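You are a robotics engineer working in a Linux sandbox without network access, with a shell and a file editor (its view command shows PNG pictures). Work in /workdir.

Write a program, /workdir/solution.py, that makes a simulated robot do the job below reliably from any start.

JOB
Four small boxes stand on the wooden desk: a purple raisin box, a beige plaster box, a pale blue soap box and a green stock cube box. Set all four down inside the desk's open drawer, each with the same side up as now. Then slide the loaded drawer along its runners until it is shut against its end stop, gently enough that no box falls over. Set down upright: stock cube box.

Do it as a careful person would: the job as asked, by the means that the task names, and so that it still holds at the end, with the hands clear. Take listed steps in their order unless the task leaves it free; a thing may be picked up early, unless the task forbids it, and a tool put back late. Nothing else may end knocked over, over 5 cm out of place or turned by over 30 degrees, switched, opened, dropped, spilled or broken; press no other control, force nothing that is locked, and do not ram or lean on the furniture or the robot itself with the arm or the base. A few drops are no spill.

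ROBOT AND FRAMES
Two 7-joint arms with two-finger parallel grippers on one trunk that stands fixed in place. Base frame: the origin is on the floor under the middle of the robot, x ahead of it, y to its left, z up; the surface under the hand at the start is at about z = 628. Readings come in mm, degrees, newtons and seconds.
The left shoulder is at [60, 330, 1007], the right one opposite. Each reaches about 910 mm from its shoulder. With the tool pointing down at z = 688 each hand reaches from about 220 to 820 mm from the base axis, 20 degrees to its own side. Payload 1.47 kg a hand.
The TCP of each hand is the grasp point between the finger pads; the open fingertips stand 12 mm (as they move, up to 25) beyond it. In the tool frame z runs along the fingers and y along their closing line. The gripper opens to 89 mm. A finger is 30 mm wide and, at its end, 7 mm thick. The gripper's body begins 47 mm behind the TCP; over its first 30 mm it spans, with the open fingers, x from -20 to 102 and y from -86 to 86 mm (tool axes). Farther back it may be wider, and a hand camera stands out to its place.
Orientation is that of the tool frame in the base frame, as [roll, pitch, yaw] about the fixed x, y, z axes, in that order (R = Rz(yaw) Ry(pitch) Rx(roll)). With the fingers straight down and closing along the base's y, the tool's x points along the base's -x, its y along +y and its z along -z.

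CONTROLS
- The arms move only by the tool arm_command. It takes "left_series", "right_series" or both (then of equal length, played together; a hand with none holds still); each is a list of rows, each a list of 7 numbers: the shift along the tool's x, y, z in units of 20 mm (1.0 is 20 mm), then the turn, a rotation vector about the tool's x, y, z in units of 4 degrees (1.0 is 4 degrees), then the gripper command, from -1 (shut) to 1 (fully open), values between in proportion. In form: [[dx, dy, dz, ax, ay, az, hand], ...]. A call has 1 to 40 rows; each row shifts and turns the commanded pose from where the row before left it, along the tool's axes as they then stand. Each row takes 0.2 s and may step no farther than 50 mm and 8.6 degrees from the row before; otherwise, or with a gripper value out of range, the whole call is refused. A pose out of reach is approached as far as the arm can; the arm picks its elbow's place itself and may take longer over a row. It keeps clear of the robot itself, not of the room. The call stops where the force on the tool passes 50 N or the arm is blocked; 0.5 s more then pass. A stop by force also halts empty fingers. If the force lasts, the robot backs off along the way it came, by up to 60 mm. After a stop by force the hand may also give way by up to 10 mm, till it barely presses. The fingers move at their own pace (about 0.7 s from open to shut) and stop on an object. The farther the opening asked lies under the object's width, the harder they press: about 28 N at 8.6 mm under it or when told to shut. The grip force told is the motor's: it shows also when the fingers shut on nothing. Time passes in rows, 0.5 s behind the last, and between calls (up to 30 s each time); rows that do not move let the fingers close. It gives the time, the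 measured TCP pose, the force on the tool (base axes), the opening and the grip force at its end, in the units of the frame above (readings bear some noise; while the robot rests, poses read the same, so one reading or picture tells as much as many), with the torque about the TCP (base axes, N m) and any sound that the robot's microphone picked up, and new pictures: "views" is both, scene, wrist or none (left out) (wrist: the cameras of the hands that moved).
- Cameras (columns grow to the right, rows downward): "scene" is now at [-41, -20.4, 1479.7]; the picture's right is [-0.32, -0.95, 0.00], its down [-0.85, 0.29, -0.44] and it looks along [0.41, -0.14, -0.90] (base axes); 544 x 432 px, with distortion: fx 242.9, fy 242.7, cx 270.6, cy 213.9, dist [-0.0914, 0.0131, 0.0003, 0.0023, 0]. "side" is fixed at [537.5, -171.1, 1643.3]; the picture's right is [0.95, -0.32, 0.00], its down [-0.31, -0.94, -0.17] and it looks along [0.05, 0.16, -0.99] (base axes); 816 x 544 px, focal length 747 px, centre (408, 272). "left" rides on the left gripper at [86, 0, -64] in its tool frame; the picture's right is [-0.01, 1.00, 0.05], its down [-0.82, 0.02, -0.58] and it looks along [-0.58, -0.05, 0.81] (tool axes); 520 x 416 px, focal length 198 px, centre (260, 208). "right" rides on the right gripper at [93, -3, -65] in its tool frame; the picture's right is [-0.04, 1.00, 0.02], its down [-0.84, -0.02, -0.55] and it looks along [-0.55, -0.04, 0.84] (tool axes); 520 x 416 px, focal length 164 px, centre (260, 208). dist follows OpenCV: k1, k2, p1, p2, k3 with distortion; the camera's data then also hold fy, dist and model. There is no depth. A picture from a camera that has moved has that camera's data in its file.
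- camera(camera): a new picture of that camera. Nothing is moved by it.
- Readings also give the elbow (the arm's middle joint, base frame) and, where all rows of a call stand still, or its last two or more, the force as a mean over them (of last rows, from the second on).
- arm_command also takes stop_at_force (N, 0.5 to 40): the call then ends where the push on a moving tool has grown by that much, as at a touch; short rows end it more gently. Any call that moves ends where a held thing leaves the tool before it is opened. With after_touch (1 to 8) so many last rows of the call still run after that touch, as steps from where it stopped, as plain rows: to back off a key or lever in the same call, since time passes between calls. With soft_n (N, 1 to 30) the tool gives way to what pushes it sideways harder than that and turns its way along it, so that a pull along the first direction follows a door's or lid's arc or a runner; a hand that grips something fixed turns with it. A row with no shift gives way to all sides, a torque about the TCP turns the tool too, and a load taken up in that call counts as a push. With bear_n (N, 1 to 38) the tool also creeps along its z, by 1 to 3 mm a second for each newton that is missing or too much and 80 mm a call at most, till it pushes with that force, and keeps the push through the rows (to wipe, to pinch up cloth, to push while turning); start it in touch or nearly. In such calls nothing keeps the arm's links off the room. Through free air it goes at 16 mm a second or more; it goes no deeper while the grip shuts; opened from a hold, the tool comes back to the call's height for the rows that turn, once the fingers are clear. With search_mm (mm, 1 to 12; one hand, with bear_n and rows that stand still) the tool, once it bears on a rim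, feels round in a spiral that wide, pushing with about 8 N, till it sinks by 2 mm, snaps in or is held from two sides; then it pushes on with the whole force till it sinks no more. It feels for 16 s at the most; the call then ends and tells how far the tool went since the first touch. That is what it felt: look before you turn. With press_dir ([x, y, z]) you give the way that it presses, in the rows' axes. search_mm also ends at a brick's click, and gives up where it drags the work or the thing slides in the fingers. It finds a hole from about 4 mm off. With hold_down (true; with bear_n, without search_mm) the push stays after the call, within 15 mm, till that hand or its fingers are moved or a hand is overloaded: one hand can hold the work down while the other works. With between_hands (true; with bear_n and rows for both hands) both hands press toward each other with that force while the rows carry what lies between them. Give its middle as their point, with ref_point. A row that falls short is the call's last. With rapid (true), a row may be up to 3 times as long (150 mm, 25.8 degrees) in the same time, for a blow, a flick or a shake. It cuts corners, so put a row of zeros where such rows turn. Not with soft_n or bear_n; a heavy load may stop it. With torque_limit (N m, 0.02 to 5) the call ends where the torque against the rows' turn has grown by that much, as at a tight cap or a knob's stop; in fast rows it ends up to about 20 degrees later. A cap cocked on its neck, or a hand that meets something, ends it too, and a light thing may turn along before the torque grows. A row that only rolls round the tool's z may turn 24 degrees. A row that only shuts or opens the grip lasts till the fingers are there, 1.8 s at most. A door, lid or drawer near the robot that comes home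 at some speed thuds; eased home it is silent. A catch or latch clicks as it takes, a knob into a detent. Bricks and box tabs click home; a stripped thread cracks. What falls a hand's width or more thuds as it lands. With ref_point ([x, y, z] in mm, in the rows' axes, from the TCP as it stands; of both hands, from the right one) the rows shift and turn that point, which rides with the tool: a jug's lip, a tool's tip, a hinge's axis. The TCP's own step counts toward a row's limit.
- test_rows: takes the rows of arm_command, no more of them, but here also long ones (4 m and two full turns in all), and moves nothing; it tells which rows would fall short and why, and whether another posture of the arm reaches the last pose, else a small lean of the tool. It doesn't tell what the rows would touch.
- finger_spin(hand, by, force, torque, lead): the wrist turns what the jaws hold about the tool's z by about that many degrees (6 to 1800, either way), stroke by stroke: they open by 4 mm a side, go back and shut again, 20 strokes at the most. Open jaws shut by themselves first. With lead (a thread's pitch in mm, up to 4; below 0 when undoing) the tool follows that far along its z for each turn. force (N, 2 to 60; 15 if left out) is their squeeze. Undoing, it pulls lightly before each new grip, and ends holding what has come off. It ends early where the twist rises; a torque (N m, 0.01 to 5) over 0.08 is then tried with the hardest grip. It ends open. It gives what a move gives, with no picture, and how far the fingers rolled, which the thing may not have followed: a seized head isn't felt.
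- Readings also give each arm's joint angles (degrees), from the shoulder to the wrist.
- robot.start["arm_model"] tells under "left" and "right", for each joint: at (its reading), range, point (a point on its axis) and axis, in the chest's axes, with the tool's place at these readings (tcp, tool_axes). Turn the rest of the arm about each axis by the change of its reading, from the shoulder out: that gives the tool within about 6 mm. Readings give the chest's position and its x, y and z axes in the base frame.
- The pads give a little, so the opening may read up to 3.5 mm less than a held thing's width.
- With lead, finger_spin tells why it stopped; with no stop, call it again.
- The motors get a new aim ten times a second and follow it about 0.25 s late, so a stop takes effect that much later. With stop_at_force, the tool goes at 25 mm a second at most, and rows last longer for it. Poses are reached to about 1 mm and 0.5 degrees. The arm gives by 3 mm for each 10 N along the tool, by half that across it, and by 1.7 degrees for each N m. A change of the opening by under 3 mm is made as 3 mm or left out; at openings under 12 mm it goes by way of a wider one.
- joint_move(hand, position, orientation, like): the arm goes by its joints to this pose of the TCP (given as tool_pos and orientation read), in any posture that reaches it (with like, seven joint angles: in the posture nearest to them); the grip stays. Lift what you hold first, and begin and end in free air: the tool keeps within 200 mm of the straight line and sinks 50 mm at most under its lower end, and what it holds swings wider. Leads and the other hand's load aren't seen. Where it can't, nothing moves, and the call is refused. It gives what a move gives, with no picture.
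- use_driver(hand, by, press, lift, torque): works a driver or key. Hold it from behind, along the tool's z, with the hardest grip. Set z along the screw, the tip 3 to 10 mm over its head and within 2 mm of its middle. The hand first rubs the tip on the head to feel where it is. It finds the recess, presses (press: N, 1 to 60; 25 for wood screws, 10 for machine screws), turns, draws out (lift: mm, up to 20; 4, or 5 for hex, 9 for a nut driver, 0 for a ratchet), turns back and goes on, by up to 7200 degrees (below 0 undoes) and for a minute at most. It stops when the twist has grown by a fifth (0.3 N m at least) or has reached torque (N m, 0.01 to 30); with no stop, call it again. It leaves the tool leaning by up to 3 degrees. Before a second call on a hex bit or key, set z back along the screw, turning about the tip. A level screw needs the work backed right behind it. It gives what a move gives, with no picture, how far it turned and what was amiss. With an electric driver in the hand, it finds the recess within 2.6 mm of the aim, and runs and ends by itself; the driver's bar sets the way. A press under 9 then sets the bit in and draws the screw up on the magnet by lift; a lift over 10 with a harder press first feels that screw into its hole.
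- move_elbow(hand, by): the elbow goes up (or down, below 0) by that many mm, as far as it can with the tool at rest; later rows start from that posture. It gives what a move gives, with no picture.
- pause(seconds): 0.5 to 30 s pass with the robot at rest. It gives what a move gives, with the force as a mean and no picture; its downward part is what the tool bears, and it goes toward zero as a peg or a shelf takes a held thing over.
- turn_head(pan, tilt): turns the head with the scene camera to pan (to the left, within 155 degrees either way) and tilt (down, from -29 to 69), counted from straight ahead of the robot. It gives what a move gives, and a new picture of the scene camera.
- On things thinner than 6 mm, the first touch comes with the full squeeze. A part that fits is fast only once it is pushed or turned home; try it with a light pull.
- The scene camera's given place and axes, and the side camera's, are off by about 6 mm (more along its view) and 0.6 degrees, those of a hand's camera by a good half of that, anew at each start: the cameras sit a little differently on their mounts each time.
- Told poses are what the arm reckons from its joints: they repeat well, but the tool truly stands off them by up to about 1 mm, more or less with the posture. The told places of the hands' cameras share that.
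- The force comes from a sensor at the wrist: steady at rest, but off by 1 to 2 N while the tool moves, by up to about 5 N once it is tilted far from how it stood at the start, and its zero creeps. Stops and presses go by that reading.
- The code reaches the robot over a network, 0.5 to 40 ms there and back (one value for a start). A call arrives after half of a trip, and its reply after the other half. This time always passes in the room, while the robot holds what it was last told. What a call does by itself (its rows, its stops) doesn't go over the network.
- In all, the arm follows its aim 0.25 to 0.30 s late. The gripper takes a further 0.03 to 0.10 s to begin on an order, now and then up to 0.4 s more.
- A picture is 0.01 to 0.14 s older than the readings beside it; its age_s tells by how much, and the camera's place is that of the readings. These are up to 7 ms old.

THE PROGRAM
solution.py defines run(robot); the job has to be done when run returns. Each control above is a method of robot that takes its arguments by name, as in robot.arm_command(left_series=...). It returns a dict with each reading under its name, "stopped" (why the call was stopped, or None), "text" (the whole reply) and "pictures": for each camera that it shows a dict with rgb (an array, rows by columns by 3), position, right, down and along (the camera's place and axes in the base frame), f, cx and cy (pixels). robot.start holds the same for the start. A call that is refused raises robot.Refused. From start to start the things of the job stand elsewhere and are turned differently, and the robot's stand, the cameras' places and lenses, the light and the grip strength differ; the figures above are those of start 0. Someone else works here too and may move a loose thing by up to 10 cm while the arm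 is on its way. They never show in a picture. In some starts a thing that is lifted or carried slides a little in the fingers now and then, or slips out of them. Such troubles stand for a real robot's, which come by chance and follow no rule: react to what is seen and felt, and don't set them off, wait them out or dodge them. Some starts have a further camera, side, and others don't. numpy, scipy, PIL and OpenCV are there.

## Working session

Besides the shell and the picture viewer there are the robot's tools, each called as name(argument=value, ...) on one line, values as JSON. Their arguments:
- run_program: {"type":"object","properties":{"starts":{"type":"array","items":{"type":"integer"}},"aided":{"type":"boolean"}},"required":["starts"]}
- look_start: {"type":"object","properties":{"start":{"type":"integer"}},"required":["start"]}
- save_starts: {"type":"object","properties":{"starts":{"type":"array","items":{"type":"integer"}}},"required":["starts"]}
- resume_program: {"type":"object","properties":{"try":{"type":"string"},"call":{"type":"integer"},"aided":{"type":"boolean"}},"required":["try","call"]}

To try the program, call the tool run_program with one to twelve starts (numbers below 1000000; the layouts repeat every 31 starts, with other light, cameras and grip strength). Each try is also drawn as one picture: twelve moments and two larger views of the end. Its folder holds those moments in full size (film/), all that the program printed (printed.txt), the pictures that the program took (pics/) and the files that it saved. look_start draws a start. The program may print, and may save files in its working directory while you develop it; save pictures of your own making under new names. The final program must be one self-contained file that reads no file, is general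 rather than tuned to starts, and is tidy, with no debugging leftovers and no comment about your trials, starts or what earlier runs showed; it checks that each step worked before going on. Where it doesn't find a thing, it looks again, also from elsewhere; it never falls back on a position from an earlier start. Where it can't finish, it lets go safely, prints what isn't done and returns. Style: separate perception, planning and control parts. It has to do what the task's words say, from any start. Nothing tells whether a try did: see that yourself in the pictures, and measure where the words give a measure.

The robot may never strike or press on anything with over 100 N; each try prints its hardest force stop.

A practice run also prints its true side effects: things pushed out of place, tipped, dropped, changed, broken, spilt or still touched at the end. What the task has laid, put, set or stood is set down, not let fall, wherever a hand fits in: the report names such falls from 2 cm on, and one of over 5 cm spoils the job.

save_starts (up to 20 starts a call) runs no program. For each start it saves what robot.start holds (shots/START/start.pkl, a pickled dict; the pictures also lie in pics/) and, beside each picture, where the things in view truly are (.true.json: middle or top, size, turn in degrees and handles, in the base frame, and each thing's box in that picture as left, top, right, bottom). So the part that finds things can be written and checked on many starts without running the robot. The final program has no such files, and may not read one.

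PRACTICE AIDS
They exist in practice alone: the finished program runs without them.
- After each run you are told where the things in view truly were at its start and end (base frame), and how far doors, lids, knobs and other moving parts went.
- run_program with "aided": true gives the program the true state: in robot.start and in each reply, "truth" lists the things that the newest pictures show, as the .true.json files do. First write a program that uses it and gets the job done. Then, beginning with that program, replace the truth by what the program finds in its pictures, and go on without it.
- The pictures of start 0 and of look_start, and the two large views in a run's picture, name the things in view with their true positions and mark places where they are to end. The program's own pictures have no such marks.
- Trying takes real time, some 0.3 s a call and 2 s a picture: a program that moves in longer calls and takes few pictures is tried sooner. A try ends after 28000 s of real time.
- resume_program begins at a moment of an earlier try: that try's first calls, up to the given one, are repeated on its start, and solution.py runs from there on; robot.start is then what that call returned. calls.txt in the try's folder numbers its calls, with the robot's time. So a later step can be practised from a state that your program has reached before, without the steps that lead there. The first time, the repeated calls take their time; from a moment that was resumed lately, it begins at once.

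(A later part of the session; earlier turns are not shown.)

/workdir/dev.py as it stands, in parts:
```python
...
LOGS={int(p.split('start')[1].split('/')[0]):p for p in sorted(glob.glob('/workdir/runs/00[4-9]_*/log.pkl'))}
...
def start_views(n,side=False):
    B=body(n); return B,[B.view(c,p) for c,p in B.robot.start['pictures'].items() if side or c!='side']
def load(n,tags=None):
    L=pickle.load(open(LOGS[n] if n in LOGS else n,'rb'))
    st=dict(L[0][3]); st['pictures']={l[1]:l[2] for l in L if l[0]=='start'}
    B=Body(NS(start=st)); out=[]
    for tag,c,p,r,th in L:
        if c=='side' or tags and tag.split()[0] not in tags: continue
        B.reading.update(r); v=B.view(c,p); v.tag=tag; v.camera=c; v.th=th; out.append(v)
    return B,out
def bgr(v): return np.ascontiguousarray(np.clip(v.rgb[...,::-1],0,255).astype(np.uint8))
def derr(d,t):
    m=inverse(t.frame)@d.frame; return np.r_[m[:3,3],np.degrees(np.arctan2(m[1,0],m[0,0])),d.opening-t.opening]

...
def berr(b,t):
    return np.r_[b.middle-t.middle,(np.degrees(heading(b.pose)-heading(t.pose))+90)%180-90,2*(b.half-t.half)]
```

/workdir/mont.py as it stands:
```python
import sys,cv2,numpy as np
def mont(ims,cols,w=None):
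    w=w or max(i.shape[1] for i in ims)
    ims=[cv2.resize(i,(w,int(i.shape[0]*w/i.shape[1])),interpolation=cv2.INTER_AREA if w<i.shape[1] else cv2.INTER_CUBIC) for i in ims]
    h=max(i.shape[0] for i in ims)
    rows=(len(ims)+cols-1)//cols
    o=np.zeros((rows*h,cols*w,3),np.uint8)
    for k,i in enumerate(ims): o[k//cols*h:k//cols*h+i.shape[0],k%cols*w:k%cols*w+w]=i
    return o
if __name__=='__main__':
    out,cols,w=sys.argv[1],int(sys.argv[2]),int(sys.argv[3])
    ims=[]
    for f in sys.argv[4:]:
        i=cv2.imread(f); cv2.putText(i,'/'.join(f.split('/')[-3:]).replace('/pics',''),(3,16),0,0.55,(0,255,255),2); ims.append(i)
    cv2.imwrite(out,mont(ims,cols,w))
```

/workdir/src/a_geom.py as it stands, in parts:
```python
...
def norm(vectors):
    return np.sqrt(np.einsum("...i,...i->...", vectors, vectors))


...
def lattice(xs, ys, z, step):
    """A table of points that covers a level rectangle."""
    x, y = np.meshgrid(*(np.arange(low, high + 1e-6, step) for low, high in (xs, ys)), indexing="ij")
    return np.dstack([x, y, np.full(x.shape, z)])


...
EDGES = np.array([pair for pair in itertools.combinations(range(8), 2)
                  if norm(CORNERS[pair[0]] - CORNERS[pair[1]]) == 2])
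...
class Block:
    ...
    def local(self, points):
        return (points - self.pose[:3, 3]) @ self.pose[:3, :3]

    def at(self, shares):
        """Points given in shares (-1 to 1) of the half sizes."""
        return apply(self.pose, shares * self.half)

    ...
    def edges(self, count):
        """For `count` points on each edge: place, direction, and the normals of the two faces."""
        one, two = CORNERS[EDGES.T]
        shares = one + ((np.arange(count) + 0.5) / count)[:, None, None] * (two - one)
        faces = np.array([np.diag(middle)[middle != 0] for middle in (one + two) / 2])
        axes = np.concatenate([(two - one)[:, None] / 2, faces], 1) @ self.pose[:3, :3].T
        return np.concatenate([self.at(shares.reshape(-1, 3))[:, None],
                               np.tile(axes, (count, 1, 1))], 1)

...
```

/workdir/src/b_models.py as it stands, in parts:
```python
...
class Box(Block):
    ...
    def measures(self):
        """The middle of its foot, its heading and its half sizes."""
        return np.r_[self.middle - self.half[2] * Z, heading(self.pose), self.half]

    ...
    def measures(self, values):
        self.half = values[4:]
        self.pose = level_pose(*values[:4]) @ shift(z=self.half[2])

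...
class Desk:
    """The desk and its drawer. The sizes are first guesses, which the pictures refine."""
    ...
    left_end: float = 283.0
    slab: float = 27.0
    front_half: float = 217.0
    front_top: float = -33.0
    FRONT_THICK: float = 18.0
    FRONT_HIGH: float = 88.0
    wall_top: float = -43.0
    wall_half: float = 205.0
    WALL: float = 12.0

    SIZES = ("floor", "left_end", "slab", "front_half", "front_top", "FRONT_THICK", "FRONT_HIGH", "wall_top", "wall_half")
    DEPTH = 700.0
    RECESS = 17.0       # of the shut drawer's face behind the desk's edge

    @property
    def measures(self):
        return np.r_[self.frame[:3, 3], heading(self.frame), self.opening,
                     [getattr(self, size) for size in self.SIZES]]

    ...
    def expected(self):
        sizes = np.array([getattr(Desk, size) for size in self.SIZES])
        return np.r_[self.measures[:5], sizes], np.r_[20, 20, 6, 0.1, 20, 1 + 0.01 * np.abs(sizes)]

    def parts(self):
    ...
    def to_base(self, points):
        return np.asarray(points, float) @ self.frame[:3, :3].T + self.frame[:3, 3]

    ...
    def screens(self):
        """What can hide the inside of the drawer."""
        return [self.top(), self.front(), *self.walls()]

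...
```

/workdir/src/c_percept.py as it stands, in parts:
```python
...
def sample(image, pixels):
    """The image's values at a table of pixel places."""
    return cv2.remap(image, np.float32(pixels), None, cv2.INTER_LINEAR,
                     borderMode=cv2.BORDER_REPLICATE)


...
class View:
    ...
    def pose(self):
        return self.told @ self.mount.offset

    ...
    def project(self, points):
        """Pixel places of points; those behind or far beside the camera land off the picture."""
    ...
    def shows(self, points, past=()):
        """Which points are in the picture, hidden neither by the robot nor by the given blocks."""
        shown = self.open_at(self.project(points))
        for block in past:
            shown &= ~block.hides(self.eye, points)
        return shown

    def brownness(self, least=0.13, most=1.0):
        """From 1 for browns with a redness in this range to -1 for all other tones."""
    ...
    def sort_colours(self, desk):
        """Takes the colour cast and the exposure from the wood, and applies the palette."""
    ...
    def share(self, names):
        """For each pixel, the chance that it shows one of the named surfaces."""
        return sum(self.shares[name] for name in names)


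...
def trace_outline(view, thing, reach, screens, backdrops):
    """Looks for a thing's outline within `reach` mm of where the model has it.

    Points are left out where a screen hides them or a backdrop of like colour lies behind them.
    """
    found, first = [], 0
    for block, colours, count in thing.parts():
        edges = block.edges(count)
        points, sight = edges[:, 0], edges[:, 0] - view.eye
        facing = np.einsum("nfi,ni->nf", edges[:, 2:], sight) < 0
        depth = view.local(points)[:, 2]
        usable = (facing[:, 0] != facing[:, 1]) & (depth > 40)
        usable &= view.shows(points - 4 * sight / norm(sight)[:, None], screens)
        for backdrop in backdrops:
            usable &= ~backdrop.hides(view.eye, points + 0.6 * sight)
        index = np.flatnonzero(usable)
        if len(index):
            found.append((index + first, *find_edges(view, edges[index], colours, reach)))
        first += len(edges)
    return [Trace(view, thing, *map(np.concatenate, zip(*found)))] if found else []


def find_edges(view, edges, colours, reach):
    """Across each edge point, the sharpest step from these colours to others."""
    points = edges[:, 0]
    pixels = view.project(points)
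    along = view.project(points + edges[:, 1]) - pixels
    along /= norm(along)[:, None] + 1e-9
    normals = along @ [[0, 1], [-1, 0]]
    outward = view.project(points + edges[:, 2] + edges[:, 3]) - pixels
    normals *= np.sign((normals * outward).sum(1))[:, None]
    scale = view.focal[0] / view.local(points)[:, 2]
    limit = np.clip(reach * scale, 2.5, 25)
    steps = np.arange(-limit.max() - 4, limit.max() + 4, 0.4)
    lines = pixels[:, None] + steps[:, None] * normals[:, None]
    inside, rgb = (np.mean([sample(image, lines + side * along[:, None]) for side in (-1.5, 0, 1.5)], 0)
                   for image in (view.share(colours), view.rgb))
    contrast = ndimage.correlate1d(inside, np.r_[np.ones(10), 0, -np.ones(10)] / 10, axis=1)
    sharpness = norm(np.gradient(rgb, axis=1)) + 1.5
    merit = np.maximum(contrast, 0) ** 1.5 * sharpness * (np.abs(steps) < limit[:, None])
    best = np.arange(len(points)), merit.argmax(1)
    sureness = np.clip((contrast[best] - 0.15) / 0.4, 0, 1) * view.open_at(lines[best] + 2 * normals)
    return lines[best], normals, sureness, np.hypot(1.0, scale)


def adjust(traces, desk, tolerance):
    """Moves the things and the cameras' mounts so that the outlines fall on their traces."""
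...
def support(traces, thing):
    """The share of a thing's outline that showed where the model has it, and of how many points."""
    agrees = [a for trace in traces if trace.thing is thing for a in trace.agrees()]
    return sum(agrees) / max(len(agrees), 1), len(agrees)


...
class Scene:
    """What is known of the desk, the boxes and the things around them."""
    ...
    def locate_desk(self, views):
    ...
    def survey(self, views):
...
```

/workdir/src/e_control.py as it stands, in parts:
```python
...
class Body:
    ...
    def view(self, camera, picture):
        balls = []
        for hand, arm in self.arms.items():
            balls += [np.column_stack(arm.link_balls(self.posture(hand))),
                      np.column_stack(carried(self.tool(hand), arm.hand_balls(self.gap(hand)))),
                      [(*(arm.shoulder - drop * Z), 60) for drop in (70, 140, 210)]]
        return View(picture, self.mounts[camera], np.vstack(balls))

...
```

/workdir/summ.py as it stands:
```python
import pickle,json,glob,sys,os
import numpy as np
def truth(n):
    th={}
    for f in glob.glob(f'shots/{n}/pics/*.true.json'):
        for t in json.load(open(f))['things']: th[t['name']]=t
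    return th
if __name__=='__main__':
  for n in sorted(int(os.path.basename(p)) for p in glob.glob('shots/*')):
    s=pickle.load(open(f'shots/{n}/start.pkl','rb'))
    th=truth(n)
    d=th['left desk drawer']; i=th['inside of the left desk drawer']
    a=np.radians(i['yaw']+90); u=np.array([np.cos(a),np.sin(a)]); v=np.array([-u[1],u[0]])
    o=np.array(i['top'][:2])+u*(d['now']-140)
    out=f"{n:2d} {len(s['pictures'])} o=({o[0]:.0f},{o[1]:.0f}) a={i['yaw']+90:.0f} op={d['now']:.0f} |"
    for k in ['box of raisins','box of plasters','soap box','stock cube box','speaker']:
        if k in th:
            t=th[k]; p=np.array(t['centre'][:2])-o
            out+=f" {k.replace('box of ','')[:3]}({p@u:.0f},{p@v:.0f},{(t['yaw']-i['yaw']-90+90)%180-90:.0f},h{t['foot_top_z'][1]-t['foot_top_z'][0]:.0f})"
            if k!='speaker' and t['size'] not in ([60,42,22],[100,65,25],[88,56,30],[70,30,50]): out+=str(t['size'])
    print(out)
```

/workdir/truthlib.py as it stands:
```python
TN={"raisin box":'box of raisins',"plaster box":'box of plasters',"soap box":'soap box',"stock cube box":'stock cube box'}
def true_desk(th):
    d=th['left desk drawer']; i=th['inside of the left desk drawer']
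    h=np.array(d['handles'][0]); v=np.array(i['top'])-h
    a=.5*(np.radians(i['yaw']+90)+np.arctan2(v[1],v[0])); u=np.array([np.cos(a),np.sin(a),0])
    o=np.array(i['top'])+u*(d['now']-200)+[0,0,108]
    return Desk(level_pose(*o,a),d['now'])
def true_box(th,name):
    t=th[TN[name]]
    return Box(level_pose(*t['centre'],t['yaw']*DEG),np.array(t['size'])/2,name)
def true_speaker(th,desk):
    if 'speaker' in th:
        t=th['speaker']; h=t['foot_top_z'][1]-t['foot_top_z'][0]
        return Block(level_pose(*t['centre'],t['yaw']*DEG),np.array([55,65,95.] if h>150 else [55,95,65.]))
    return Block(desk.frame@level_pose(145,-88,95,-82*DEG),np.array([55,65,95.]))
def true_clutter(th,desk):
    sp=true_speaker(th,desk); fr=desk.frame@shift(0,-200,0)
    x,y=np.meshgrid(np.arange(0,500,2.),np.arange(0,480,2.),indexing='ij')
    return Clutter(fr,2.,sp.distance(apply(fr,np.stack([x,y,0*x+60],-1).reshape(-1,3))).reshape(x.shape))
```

View /workdir/v/m.png

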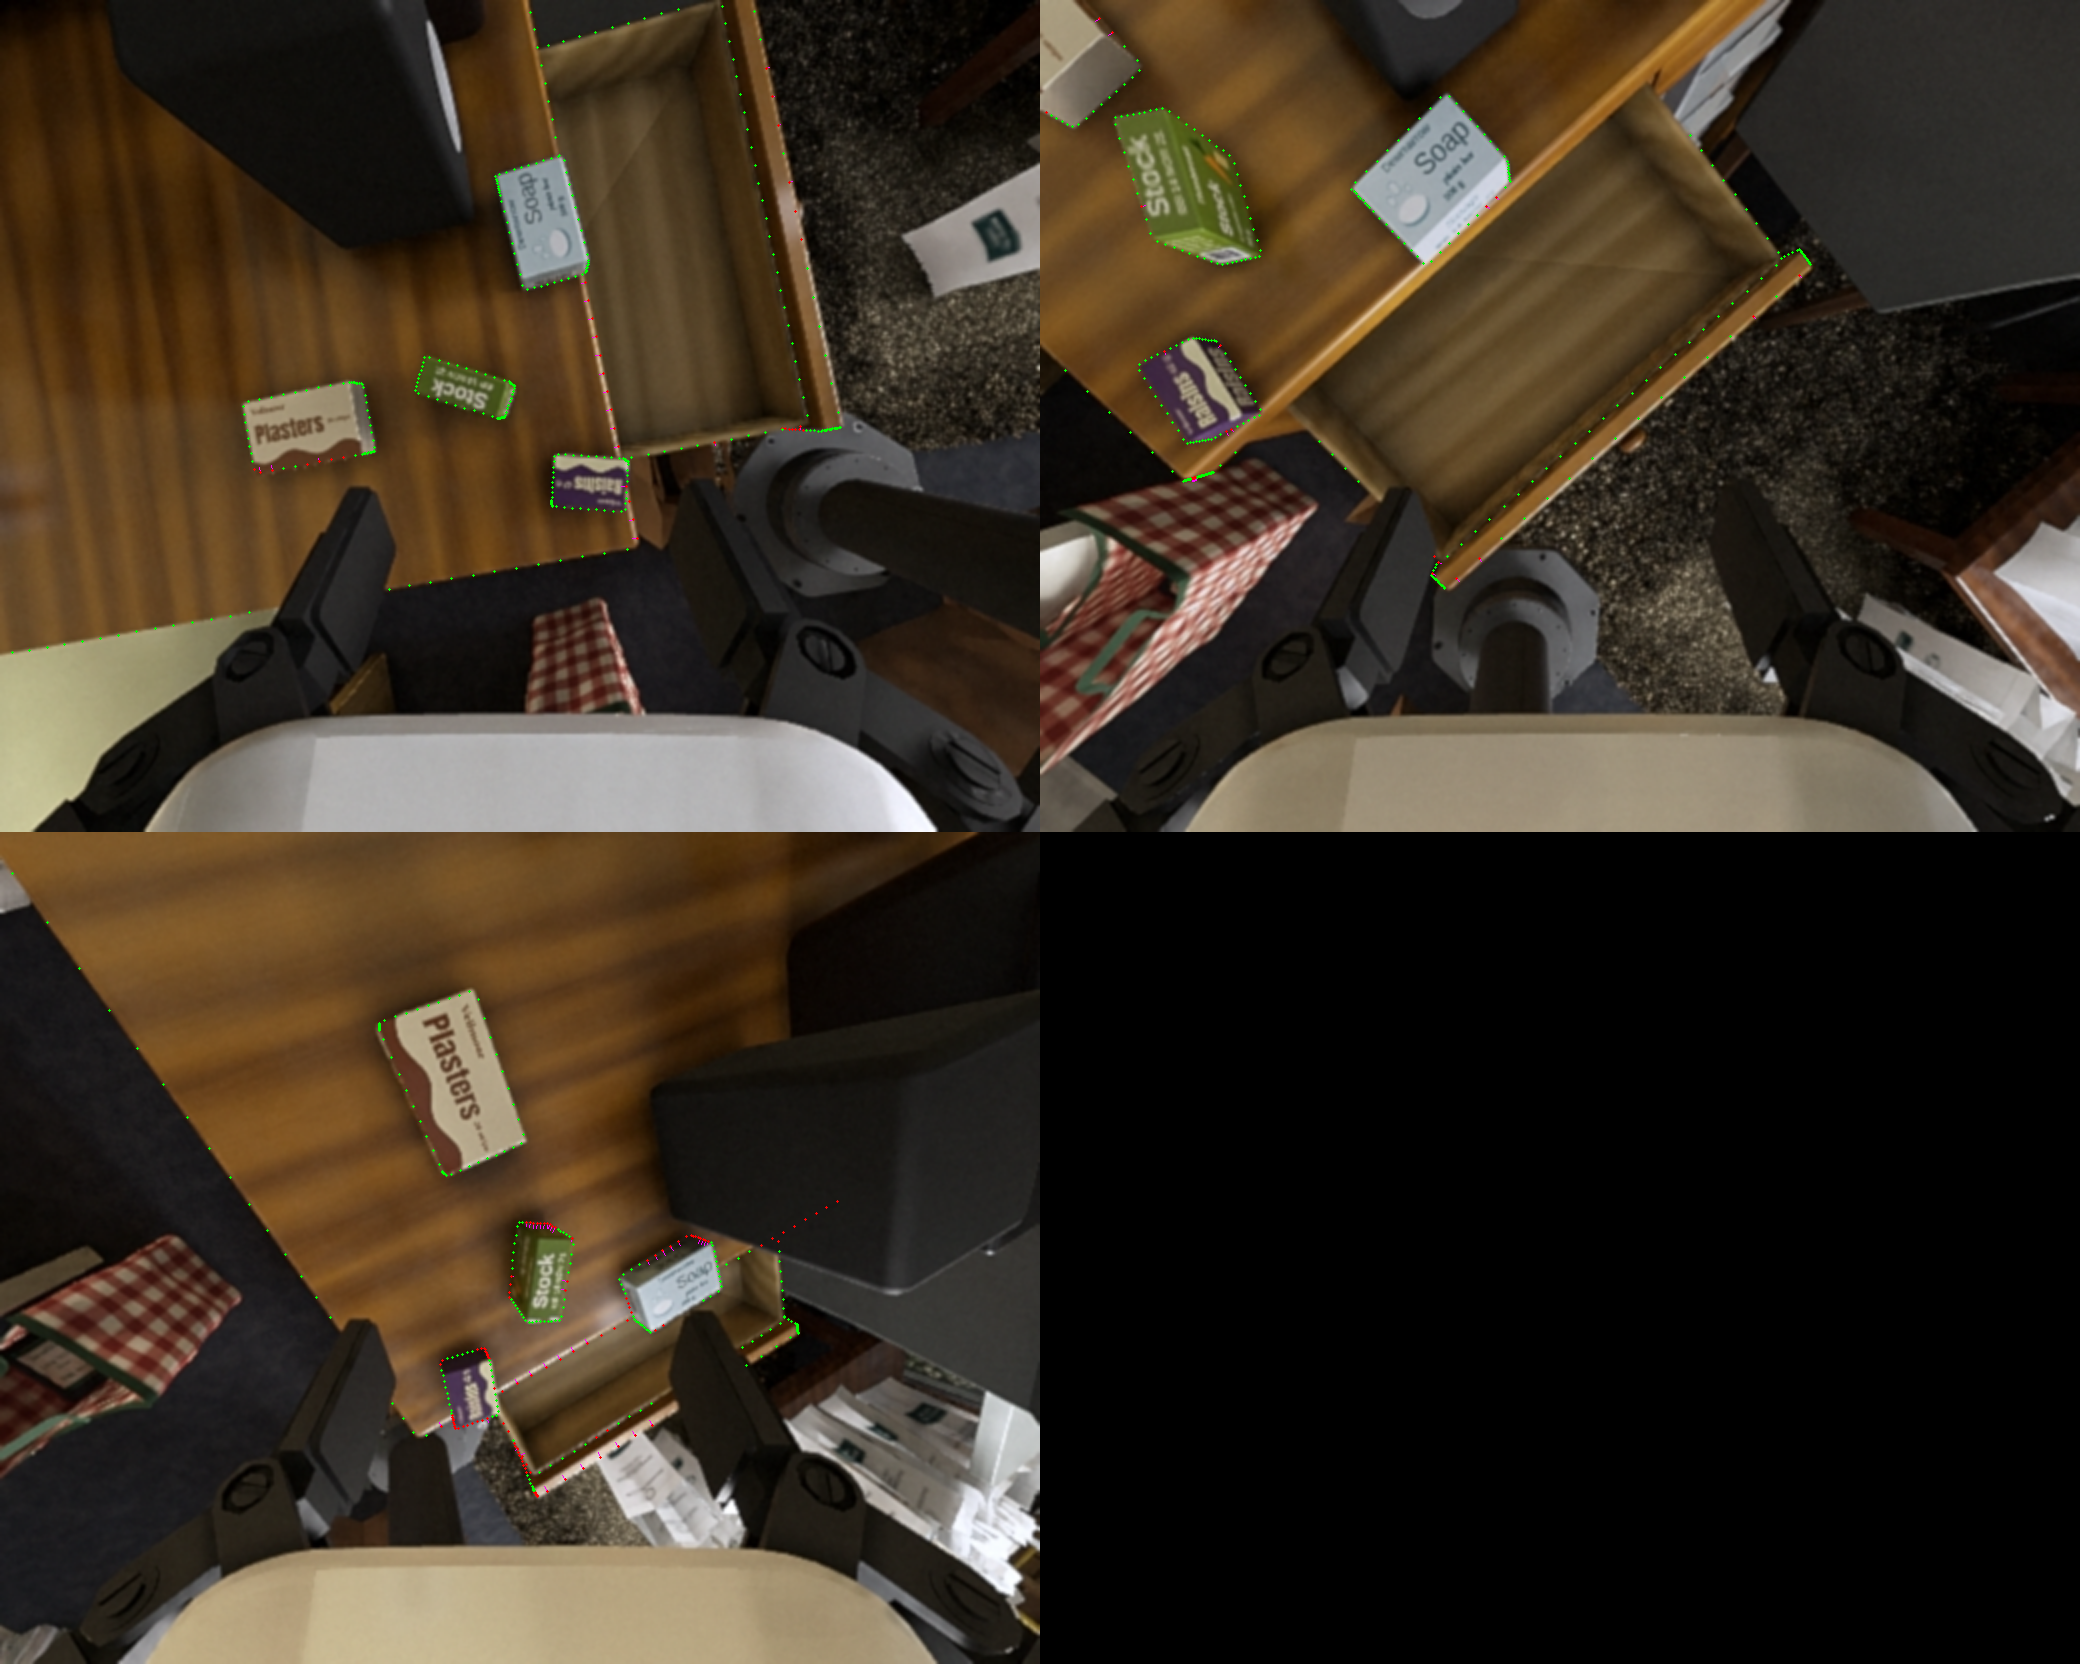

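```bash
cd /workdir && python3 - <<'E'
s=open('/workdir/src/a_geom.py').read()
s=s.replace('''"""For `count` points on each edge: place, direction, and the normals of the two faces."""''','''"""For `count` points on each edge: place, step to the next, and the two faces' normals."""''')
s=s.replace("axes = np.concatenate([(two - one)[:, None] / 2, faces], 1) @ self.pose[:3, :3].T","steps = (two - one) * self.half / count\n        axes = np.concatenate([steps[:, None], faces], 1) @ self.pose[:3, :3].T")
open('/workdir/src/a_geom.py','w').write(s)
s=open('/workdir/src/c_percept.py').read()
s=s.replace('''        usable &= view.shows(points - 4''','''        apart = norm(view.project(points + edges[:, 1]) - view.project(points))
        usable &= (np.arange(len(edges)) // len(EDGES) + 1) % np.ceil(2.5 / (apart + 1e-6)) == 0
        usable &= view.shows(points - 4''')
s=s.replace("along = view.project(points + edges[:, 1]) - pixels","along = view.project(points + 0.1 * edges[:, 1]) - pixels")
open('/workdir/src/c_percept.py','w').write(s)
s=open('/workdir/src/b_models.py').read()
s=s.replace('''        return np.r_[self.measures[:5], sizes], np.r_[20, 20, 6, 0.1, 20, 1 + 0.01 * np.abs(sizes)]
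''','''        values = np.r_[self.measures[:5], sizes]
        spread = np.r_[20, 20, 6, 0.1, 20, 1 + 0.01 * np.abs(sizes)]
        if self.felt_height is not None:
            values[2], spread[2] = self.felt_height, 0.6
        return values, spread
''').replace('''    WALL: float = 12.0
''','''    WALL: float = 12.0
    felt_height: float = None
''')
open('/workdir/src/b_models.py','w').write(s)
E
cat > t11.py <<'E'
from dev import *
M=[]
for n in (map(int,sys.argv[1:]) if sys.argv[1:] else LOGS):
    B,vs=load(n,['start','sv']); th=vs[-1].th; t=true_desk(th); S=Scene(); t0=time.time()
    S.locate_desk(vs[:3]); t1=time.time()
    S.survey(vs[3:]); z=derr(S.desk,t)[2]; S.desk.felt_height=th['soap box']['foot_top_z'][0]; adjust(S.traces,S.desk,1); M.append(S.desk.measures[5:])
    print(n,'%.1f'%z,derr(S.desk,t),'%.2f'%support(S.traces,S.desk)[0],vs[3].mount.measures*[1,1,1,57,57,57])
    print('    ',*[f"{k[:3]}{berr(b,true_box(th,k))[[0,1,3]]} {np.abs(berr(b,true_box(th,k))[4:]).max():.1f} s{support(S.traces,b)[0]:.2f} f{b.dbg[0]} n{sorted(b.dbg[1])[1]} |" for k,b in S.boxes.items()])
print(Desk.SIZES,np.mean(M,0),np.std(M,0))
E
python3 t11.py
cat > t8.py <<'E'
from dev import *
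for n in (map(int,sys.argv[1:]) if sys.argv[1:] else range(40)):
    B,vs=start_views(n); t=true_desk(truth(n)); S=Scene(); S.locate_desk(vs)
    print(n,derr(S.desk,t).round(),*[f"{r[3]:.2f}+{r[0]-r[3]:.2f}{'*' if np.abs(derr(r[2],t)).max()<40 else ''}" for r in S.rated])
E
python3 t8.py
```

```text
0 -2.8 [ 3.8 -0.7 -0.2 -0.2  2.8] 0.86 [ 3.1 -0.7 -2.   0.2  0.  -0.4]
     rai[ 0.4 -0.7 -0.3] 0.3 s0.94 f0.7 n0.8 | pla[ 0.6 -1.5 -0. ] 0.4 s0.85 f0.65 n0.69 | soa[ 0.5 -1.3 -0. ] 0.1 s0.90 f0.83 n0.79 | sto[ 0.6 -1.3  0.8] 0.5 s0.96 f0.9 n0.8 |
11 -0.1 [ 2.3  2.2 -0.  -0.2  2.2] 0.74 [ 1.5  0.4 -0.4 -0.3 -0.1 -0. ]
     rai[-0.6 -1.6 -0.2] 0.3 s0.89 f0.76 n0.7 | pla[-0.2 -1.1 -0.5] 0.9 s0.73 f0.56 n0.6 | soa[-1.  -1.2 -0.4] 1.0 s0.77 f0.81 n0.8 | sto[-1.1 -1.6 -0.7] 1.3 s0.91 f0.83 n0.71 |
21 -3.3 [  2.6  -0.6  -0.3  -0.4 -40.5] 0.60 [ 0.6  2.7 -5.9 -0.1 -0.1  0. ]
     rai[ 0.3 -1.8  0. ] 0.4 s0.80 f0.71 n0.76 | pla[ 0.1 -2.2 -0. ] 0.9 s0.78 f0.66 n0.67 | soa[-0.8 -1.6 -0.1] 0.3 s0.89 f0.87 n0.85 | sto[-1.  -2.6  0.8] 1.0 s0.80 f0.82 n0.86 |
12 0.4 [ 0.7 -0.2  0.  -0.1  0.4] 0.82 [-0.2  0.2  0.3 -0.   0.2  0.1]
     rai[-0.8  0.8  0.5] 1.2 s0.74 f0.68 n0.89 | pla[-0.1  0.3  0.4] 0.5 s0.87 f0.74 n0.55 | soa[-0.6  0.4  0.3] 0.5 s0.87 f0.68 n0.76 | sto[-0.4  0.1 -0. ] 0.5 s0.89 f0.87 n0.88 |
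13 2.5 [ 0.3  1.   0.2  0.  -0. ] 0.82 [ 0.2 -0.6  2.4 -0.1 -0.4 -0.2]
     rai[-0.9 -1.1 -0.4] 1.1 s0.90 f0.63 n0.86 | pla[-0.6  0.2  0.2] 0.6 s0.79 f0.61 n0.52 | soa[-1.  -0.1  0.5] 0.8 s0.91 f0.85 n0.76 | sto[-0.8  0.5 -1.1] 0.9 s0.78 f0.76 n0.72 |
14 -0.8 [ 1.2 -0.  -0.1 -0.3 -2.1] 0.73 [-3.7  0.4 -0.7 -0.2 -0.3 -0.3]
     rai[-0.8 -0.6  0.4] 0.4 s0.82 f0.61 n0.77 | pla[-0.1 -0.3 -0. ] 1.3 s0.90 f0.5 n0.53 | soa[-0.3 -0.5  0.2] 0.3 s0.88 f0.76 n0.76 | sto[-0.2 -0.5 -0.1] 1.2 s0.91 f0.73 n0.7 |
17 -1.3 [ 0.   0.7 -0.1  0.2 -0.4] 0.80 [-1.4  4.  -1.3  0.1 -0.1 -0.1]
     rai[-1.8 -1.   0.2] 0.6 s0.80 f0.63 n0.87 | pla[-0.4 -0.2  0.5] 1.0 s0.62 f0.54 n0.82 | soa[-1.1 -0.5  0.6] 0.5 s0.84 f0.42 n0.7 | sto[-0.6 -1.3 -0.6] 1.3 s0.86 f0.79 n0.72 |
19 -3.0 [ 3.2 -0.4 -0.3 -0.2  2.9] 0.82 [-0.5  0.9 -3.3 -0.   0.   0.1]
     rai[-0.6 -0.2 -0.1] 0.2 s0.86 f0.66 n0.75 | soa[-0.8 -0.6  0. ] 0.5 s0.97 f0.66 n0.69 | sto[-0.5 -0.9 -0. ] 0.8 s0.99 f0.89 n0.76 |
24 -3.7 [ 0.9  0.2 -0.2 -0.1 -0. ] 0.75 [-2.1 -0.2 -3.5  0.1  0.1  0. ]
     rai[ 0.7 -0.1 -0.6] 0.6 s0.86 f0.69 n0.83 | pla[ 0.6 -0.3  0.7] 0.3 s0.99 f0.64 n0.57 | soa[-0.9  0.5  0.3] 0.6 s0.97 f0.9 n0.73 | sto[-0.4 -0.7  0.2] 0.5 s0.96 f0.82 n0.75 |
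25 0.9 [ 1.4  5.4  0.1 -0.1 -3.6] 0.75 [ 0.6  0.9 -5.6 -0.  -0.1  0.1]
     rai[-2.8 -1.5  1.1] 0.8 s0.84 f0.66 n0.87 | pla[-3.7 -0.7 -0.1] 0.9 s0.70 f0.46 n0.86 | soa[-4.9 -1.9  0.2] 0.6 s0.79 f0.85 n0.77 | sto[-4.  -1.7  0.6] 1.2 s0.86 f0.76 n0.84 |
3 4.7 [ 0.3 -0.1  0.4  0.   0.2] 0.76 [ 0.5 -1.3  4.7  0.1  0.2  0.1]
     rai[1.1 0.9 0.8] 0.6 s0.82 f0.59 n0.81 | pla[ 0.6 -1.3 -0.6] 0.5 s0.85 f0.59 n0.47 | soa[-0.2 -1.1 -0.3] 1.3 s0.75 f0.71 n0.77 | sto[-0.3 -1.1 -0.5] 0.5 s0.71 f0.63 n0.69 |
0 [-3. -0.  4. -0. -3.] 0.86+0.93*
1 [ 6. -5. -6. -0.  3.] 0.82+0.90*
2 [-3.  0.  5. -0. -2.] 0.76+0.84*
3 [-5.  4.  6. -0. -4.] 0.46+0.52 0.41+0.93* 0.41+0.19 0.35+0.76
4 [-3.  1.  3. -0. -1.] 0.78+0.89*
5 [-6.  1.  2. -0. -4.] 0.75+0.93*
6 [-1.  2. -0. -0. -4.] 0.78+0.90*
7 [ 1.  3. -4. -0. -1.] 0.64+0.83*Traceback (most recent call last):
  File "/workdir/t11.py", line 5, in <module>
    S.locate_desk(vs[:3]); t1=time.time()
    ~~~~~~~~~~~~~^^^^^^^^
  File "/workdir/src/c_percept.py", line 491, in locate_desk
    view.sort_colours(desk)
    ~~~~~~~~~~~~~~~~~^^^^^^
  File "/workdir/src/c_percept.py", line 149, in sort_colours
    wood = self.shows(points, past) & (sample(brown, pixels) > -0.5)
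                                       ~~~~~~^^^^^^^^^^^^^^^
  File "/workdir/src/c_percept.py", line 35, in sample
    return cv2.remap(image, np.float32(pixels), None, cv2.INTER_LINEAR,
           ~~~~~~~~~^^^^^^^^^^^^^^^^^^^^^^^^^^^^^^^^^^^^^^^^^^^^^^^^^^^
                     borderMode=cv2.BORDER_REPLICATE)
                     ^^^^^^^^^^^^^^^^^^^^^^^^^^^^^^^^
cv2.error: OpenCV(4.12.0) /io/opencv/modules/imgproc/src/imgwarp.cpp:1703: error: (-215:Assertion failed) !_map1.empty() in function 'remap'

Traceback (most recent call last):
  File "/workdir/t8.py", line 3, in <module>
    B,vs=start_views(n); t=true_desk(truth(n)); S=Scene(); S.locate_desk(vs)
                                                           ~~~~~~~~~~~~~^^^^
  File "/workdir/src/c_percept.py", line 491, in locate_desk
    view.sort_colours(desk)
    ~~~~~~~~~~~~~~~~~^^^^^^
  File "/workdir/src/c_percept.py", line 149, in sort_colours
    wood = self.shows(points, past) & (sample(brown, pixels) > -0.5)
                                       ~~~~~~^^^^^^^^^^^^^^^
  File "/workdir/src/c_percept.py", line 35, in sample
    return cv2.remap(image, np.float32(pixels), None, cv2.INTER_LINEAR,
           ~~~~~~~~~^^^^^^^^^^^^^^^^^^^^^^^^^^^^^^^^^^^^^^^^^^^^^^^^^^^
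cv2.error: OpenCV(4.12.0) /io/opencv/modules/imgproc/src/imgwarp.cpp:1703: error: (-215:Assertion failed) !_map1.empty() in function 'remap'
```

```bash
cd /workdir && cat >> dev.py <<'E'
CC={'veneer':(0,110,200),'lining':(0,200,230),'dark':(50,50,50),'raisin box':(255,0,200),'plaster box':(0,0,255),'soap box':(255,200,0),'stock cube box':(0,255,0)}
def classes(v):
    im=sum(v.shares[k][...,None]*np.array(c) for k,c in CC.items())+(1-v.share(CC))[...,None]*255
    return (im*(.4+.6*cv2.resize(np.float32(v.unmasked),tuple(v.size)))[...,None]).astype(np.uint8)
E
cat > t12.py <<'E'
from dev import *
o=[]
for n,k in [(19,0),(19,2),(17,0),(17,2),(21,0),(21,2),(25,0),(25,2)]:
    B,vs=load(n,['sv']); v=vs[k]; v.sort_colours(true_desk(v.th)); o+=[bgr(v)[:330],classes(v)[:330]]
cv2.imwrite('v/m.png',mont(o,4,500))
E
python3 t12.py
```

```text
(no output)
```

View /workdir/v/m.png

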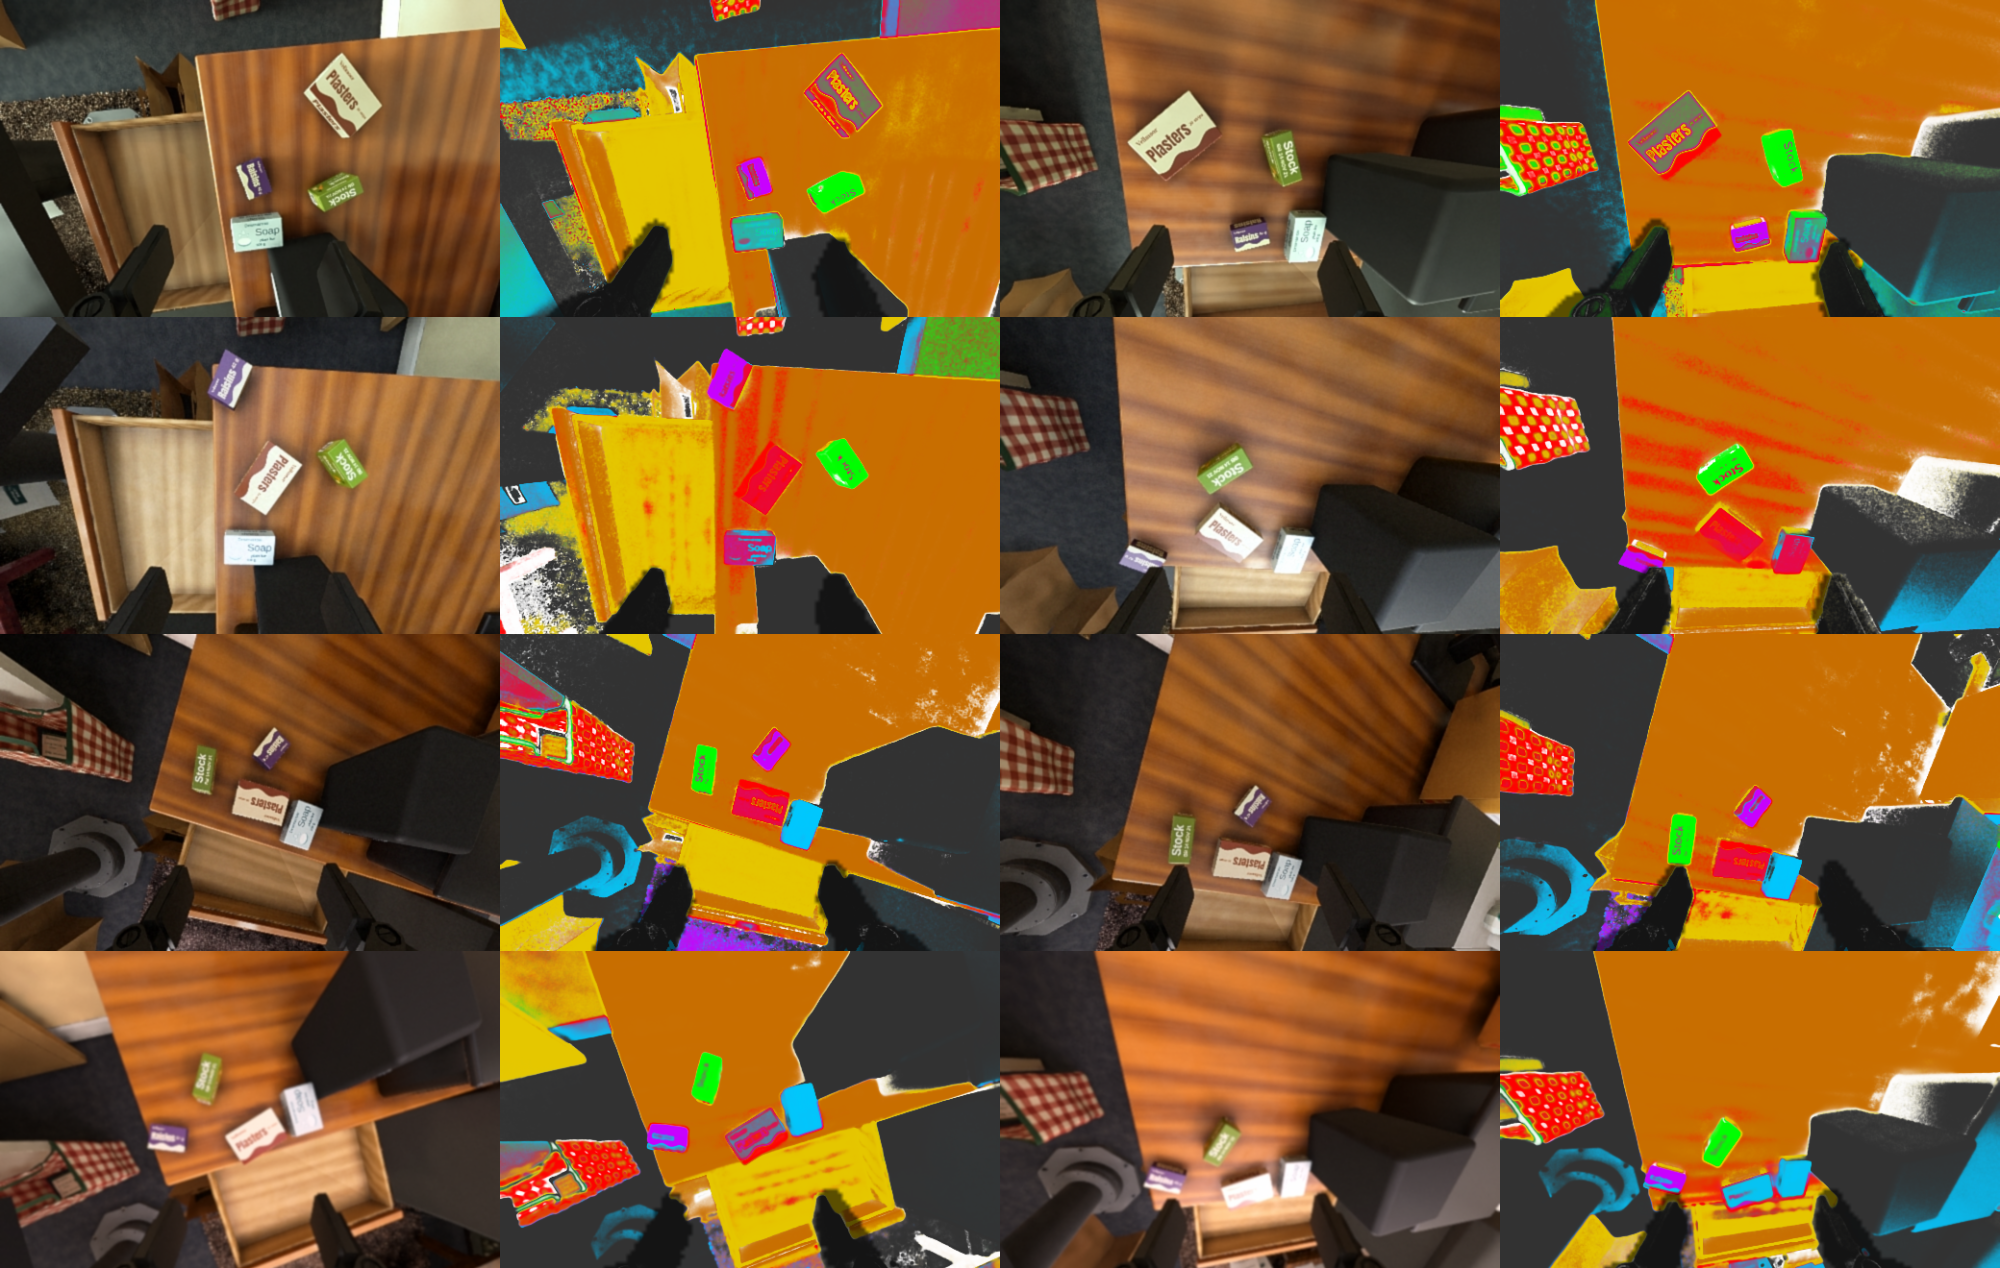

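```bash
cd /workdir && cat > t13.py <<'E'
from dev import *
np.set_printoptions(precision=2)
R=[]
def one(n,v,th):
    d=true_desk(th); b=true_box(th,'plaster box')
    P=b.at(lattice((-.8,.8),(-.7,.7),1,.05).reshape(-1,3))[None]
    if v.shows(P,[true_speaker(th,d)]).mean()<.95 or v.local(b.middle)[2]/v.focal[0]>2.4: return
    T=sample(v.tones,v.project(P))[0]; pap=np.median(T[T[:,2]>np.percentile(T[:,2],65)],0)
    top = d.to_base(lattice((10, 420), (-30, 270), 0, 12)); fl=d.to_base(lattice(*d.inside, d.floor+1, 12)); br=v.brownness(); c=[]
    for p,tone,past in((top,TOP_TONE,[]),(fl,FLOOR_TONE,d.screens())):
        px=v.project(p); c.append(sample(v.tones,px)[v.shows(p,past)&(sample(br,px)>-.5)]-tone)
    sm=cv2.blur(v.tones,(5,5)); g=sm[(np.abs(sm[...,1])<.14)&(np.abs(sm[...,2]-4.5)<.9)]
    dk=sm[(sm[...,2]<3.9)&(sm[...,2]>3.0)&(np.abs(sm[...,1])<.2)]
    R.append(np.r_[n,pap,np.median(np.vstack(c),0),np.median(g,0)[:2],np.median(dk,0)[:2]])
for n in LOGS:
    B,vs=load(n,['sv'])
    for v in vs: one(n,v,v.th)
for n in range(40):
    for v in start_views(n)[1]: one(n,v,truth(n))
R=np.array(R); print(len(R),R[:,1:].mean(0),R[:,1:].std(0))
for k in (1,2,3):
  for cols in ([4],[5],[6],[4,5],[4,5,6],[7,8],[9,10],[4,5,9,10],[4,5,6,9,10]):
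    A=np.c_[R[:,cols],np.ones(len(R))]; w=np.linalg.lstsq(A,R[:,k],rcond=None)[0]; print(k,cols,w,'%.3f'%(A@w-R[:,k]).std())
E
python3 t13.py
```

```text
40 [ 0.07  0.13  5.38 -0.   -0.    4.52  0.06  0.04  0.09  0.08] [0.06 0.07 0.14 0.08 0.12 0.21 0.07 0.04 0.07 0.05]
1 [4] [0.47 0.07] 0.044
1 [5] [0.21 0.07] 0.053
1 [6] [-0.17  0.84] 0.045
1 [4, 5] [0.43 0.05 0.07] 0.044
1 [4, 5, 6] [ 0.42 -0.07 -0.15  0.74] 0.034
1 [7, 8] [0.53 0.   0.03] 0.046
1 [9, 10] [ 0.54 -0.15  0.03] 0.046
1 [4, 5, 9, 10] [ 0.27  0.13  0.25 -0.38  0.08] 0.041
1 [4, 5, 6, 9, 10] [ 0.09 -0.01 -0.16  0.46 -0.2   0.78] 0.028
2 [4] [0.09 0.13] 0.074
2 [5] [0.36 0.13] 0.061
2 [6] [-0.23  1.15] 0.056
2 [4, 5] [-0.27  0.46  0.13] 0.058
2 [4, 5, 6] [-0.27  0.32 -0.17  0.91] 0.048
2 [7, 8] [-0.48  1.29  0.1 ] 0.055
2 [9, 10] [-0.36  0.92  0.09] 0.061
2 [4, 5, 9, 10] [ 0.18  0.33 -0.64  0.49  0.15] 0.049
2 [4, 5, 6, 9, 10] [-0.02  0.16 -0.18 -0.41  0.69  0.94] 0.037
3 [4] [-0.06  5.38] 0.136
3 [5] [-0.28  5.38] 0.132
3 [6] [0.59 2.73] 0.055
3 [4, 5] [ 0.22 -0.36  5.38] 0.131
3 [4, 5, 6] [0.23 0.16 0.65 2.44] 0.046
3 [7, 8] [0.29 0.01 5.36] 0.134
3 [9, 10] [0.15 0.18 5.35] 0.135
3 [4, 5, 9, 10] [-0.27 -0.44  0.56  0.76  5.27] 0.126
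3 [4, 5, 6, 9, 10] [ 0.45  0.15  0.66 -0.28  0.03  2.4 ] 0.044
```

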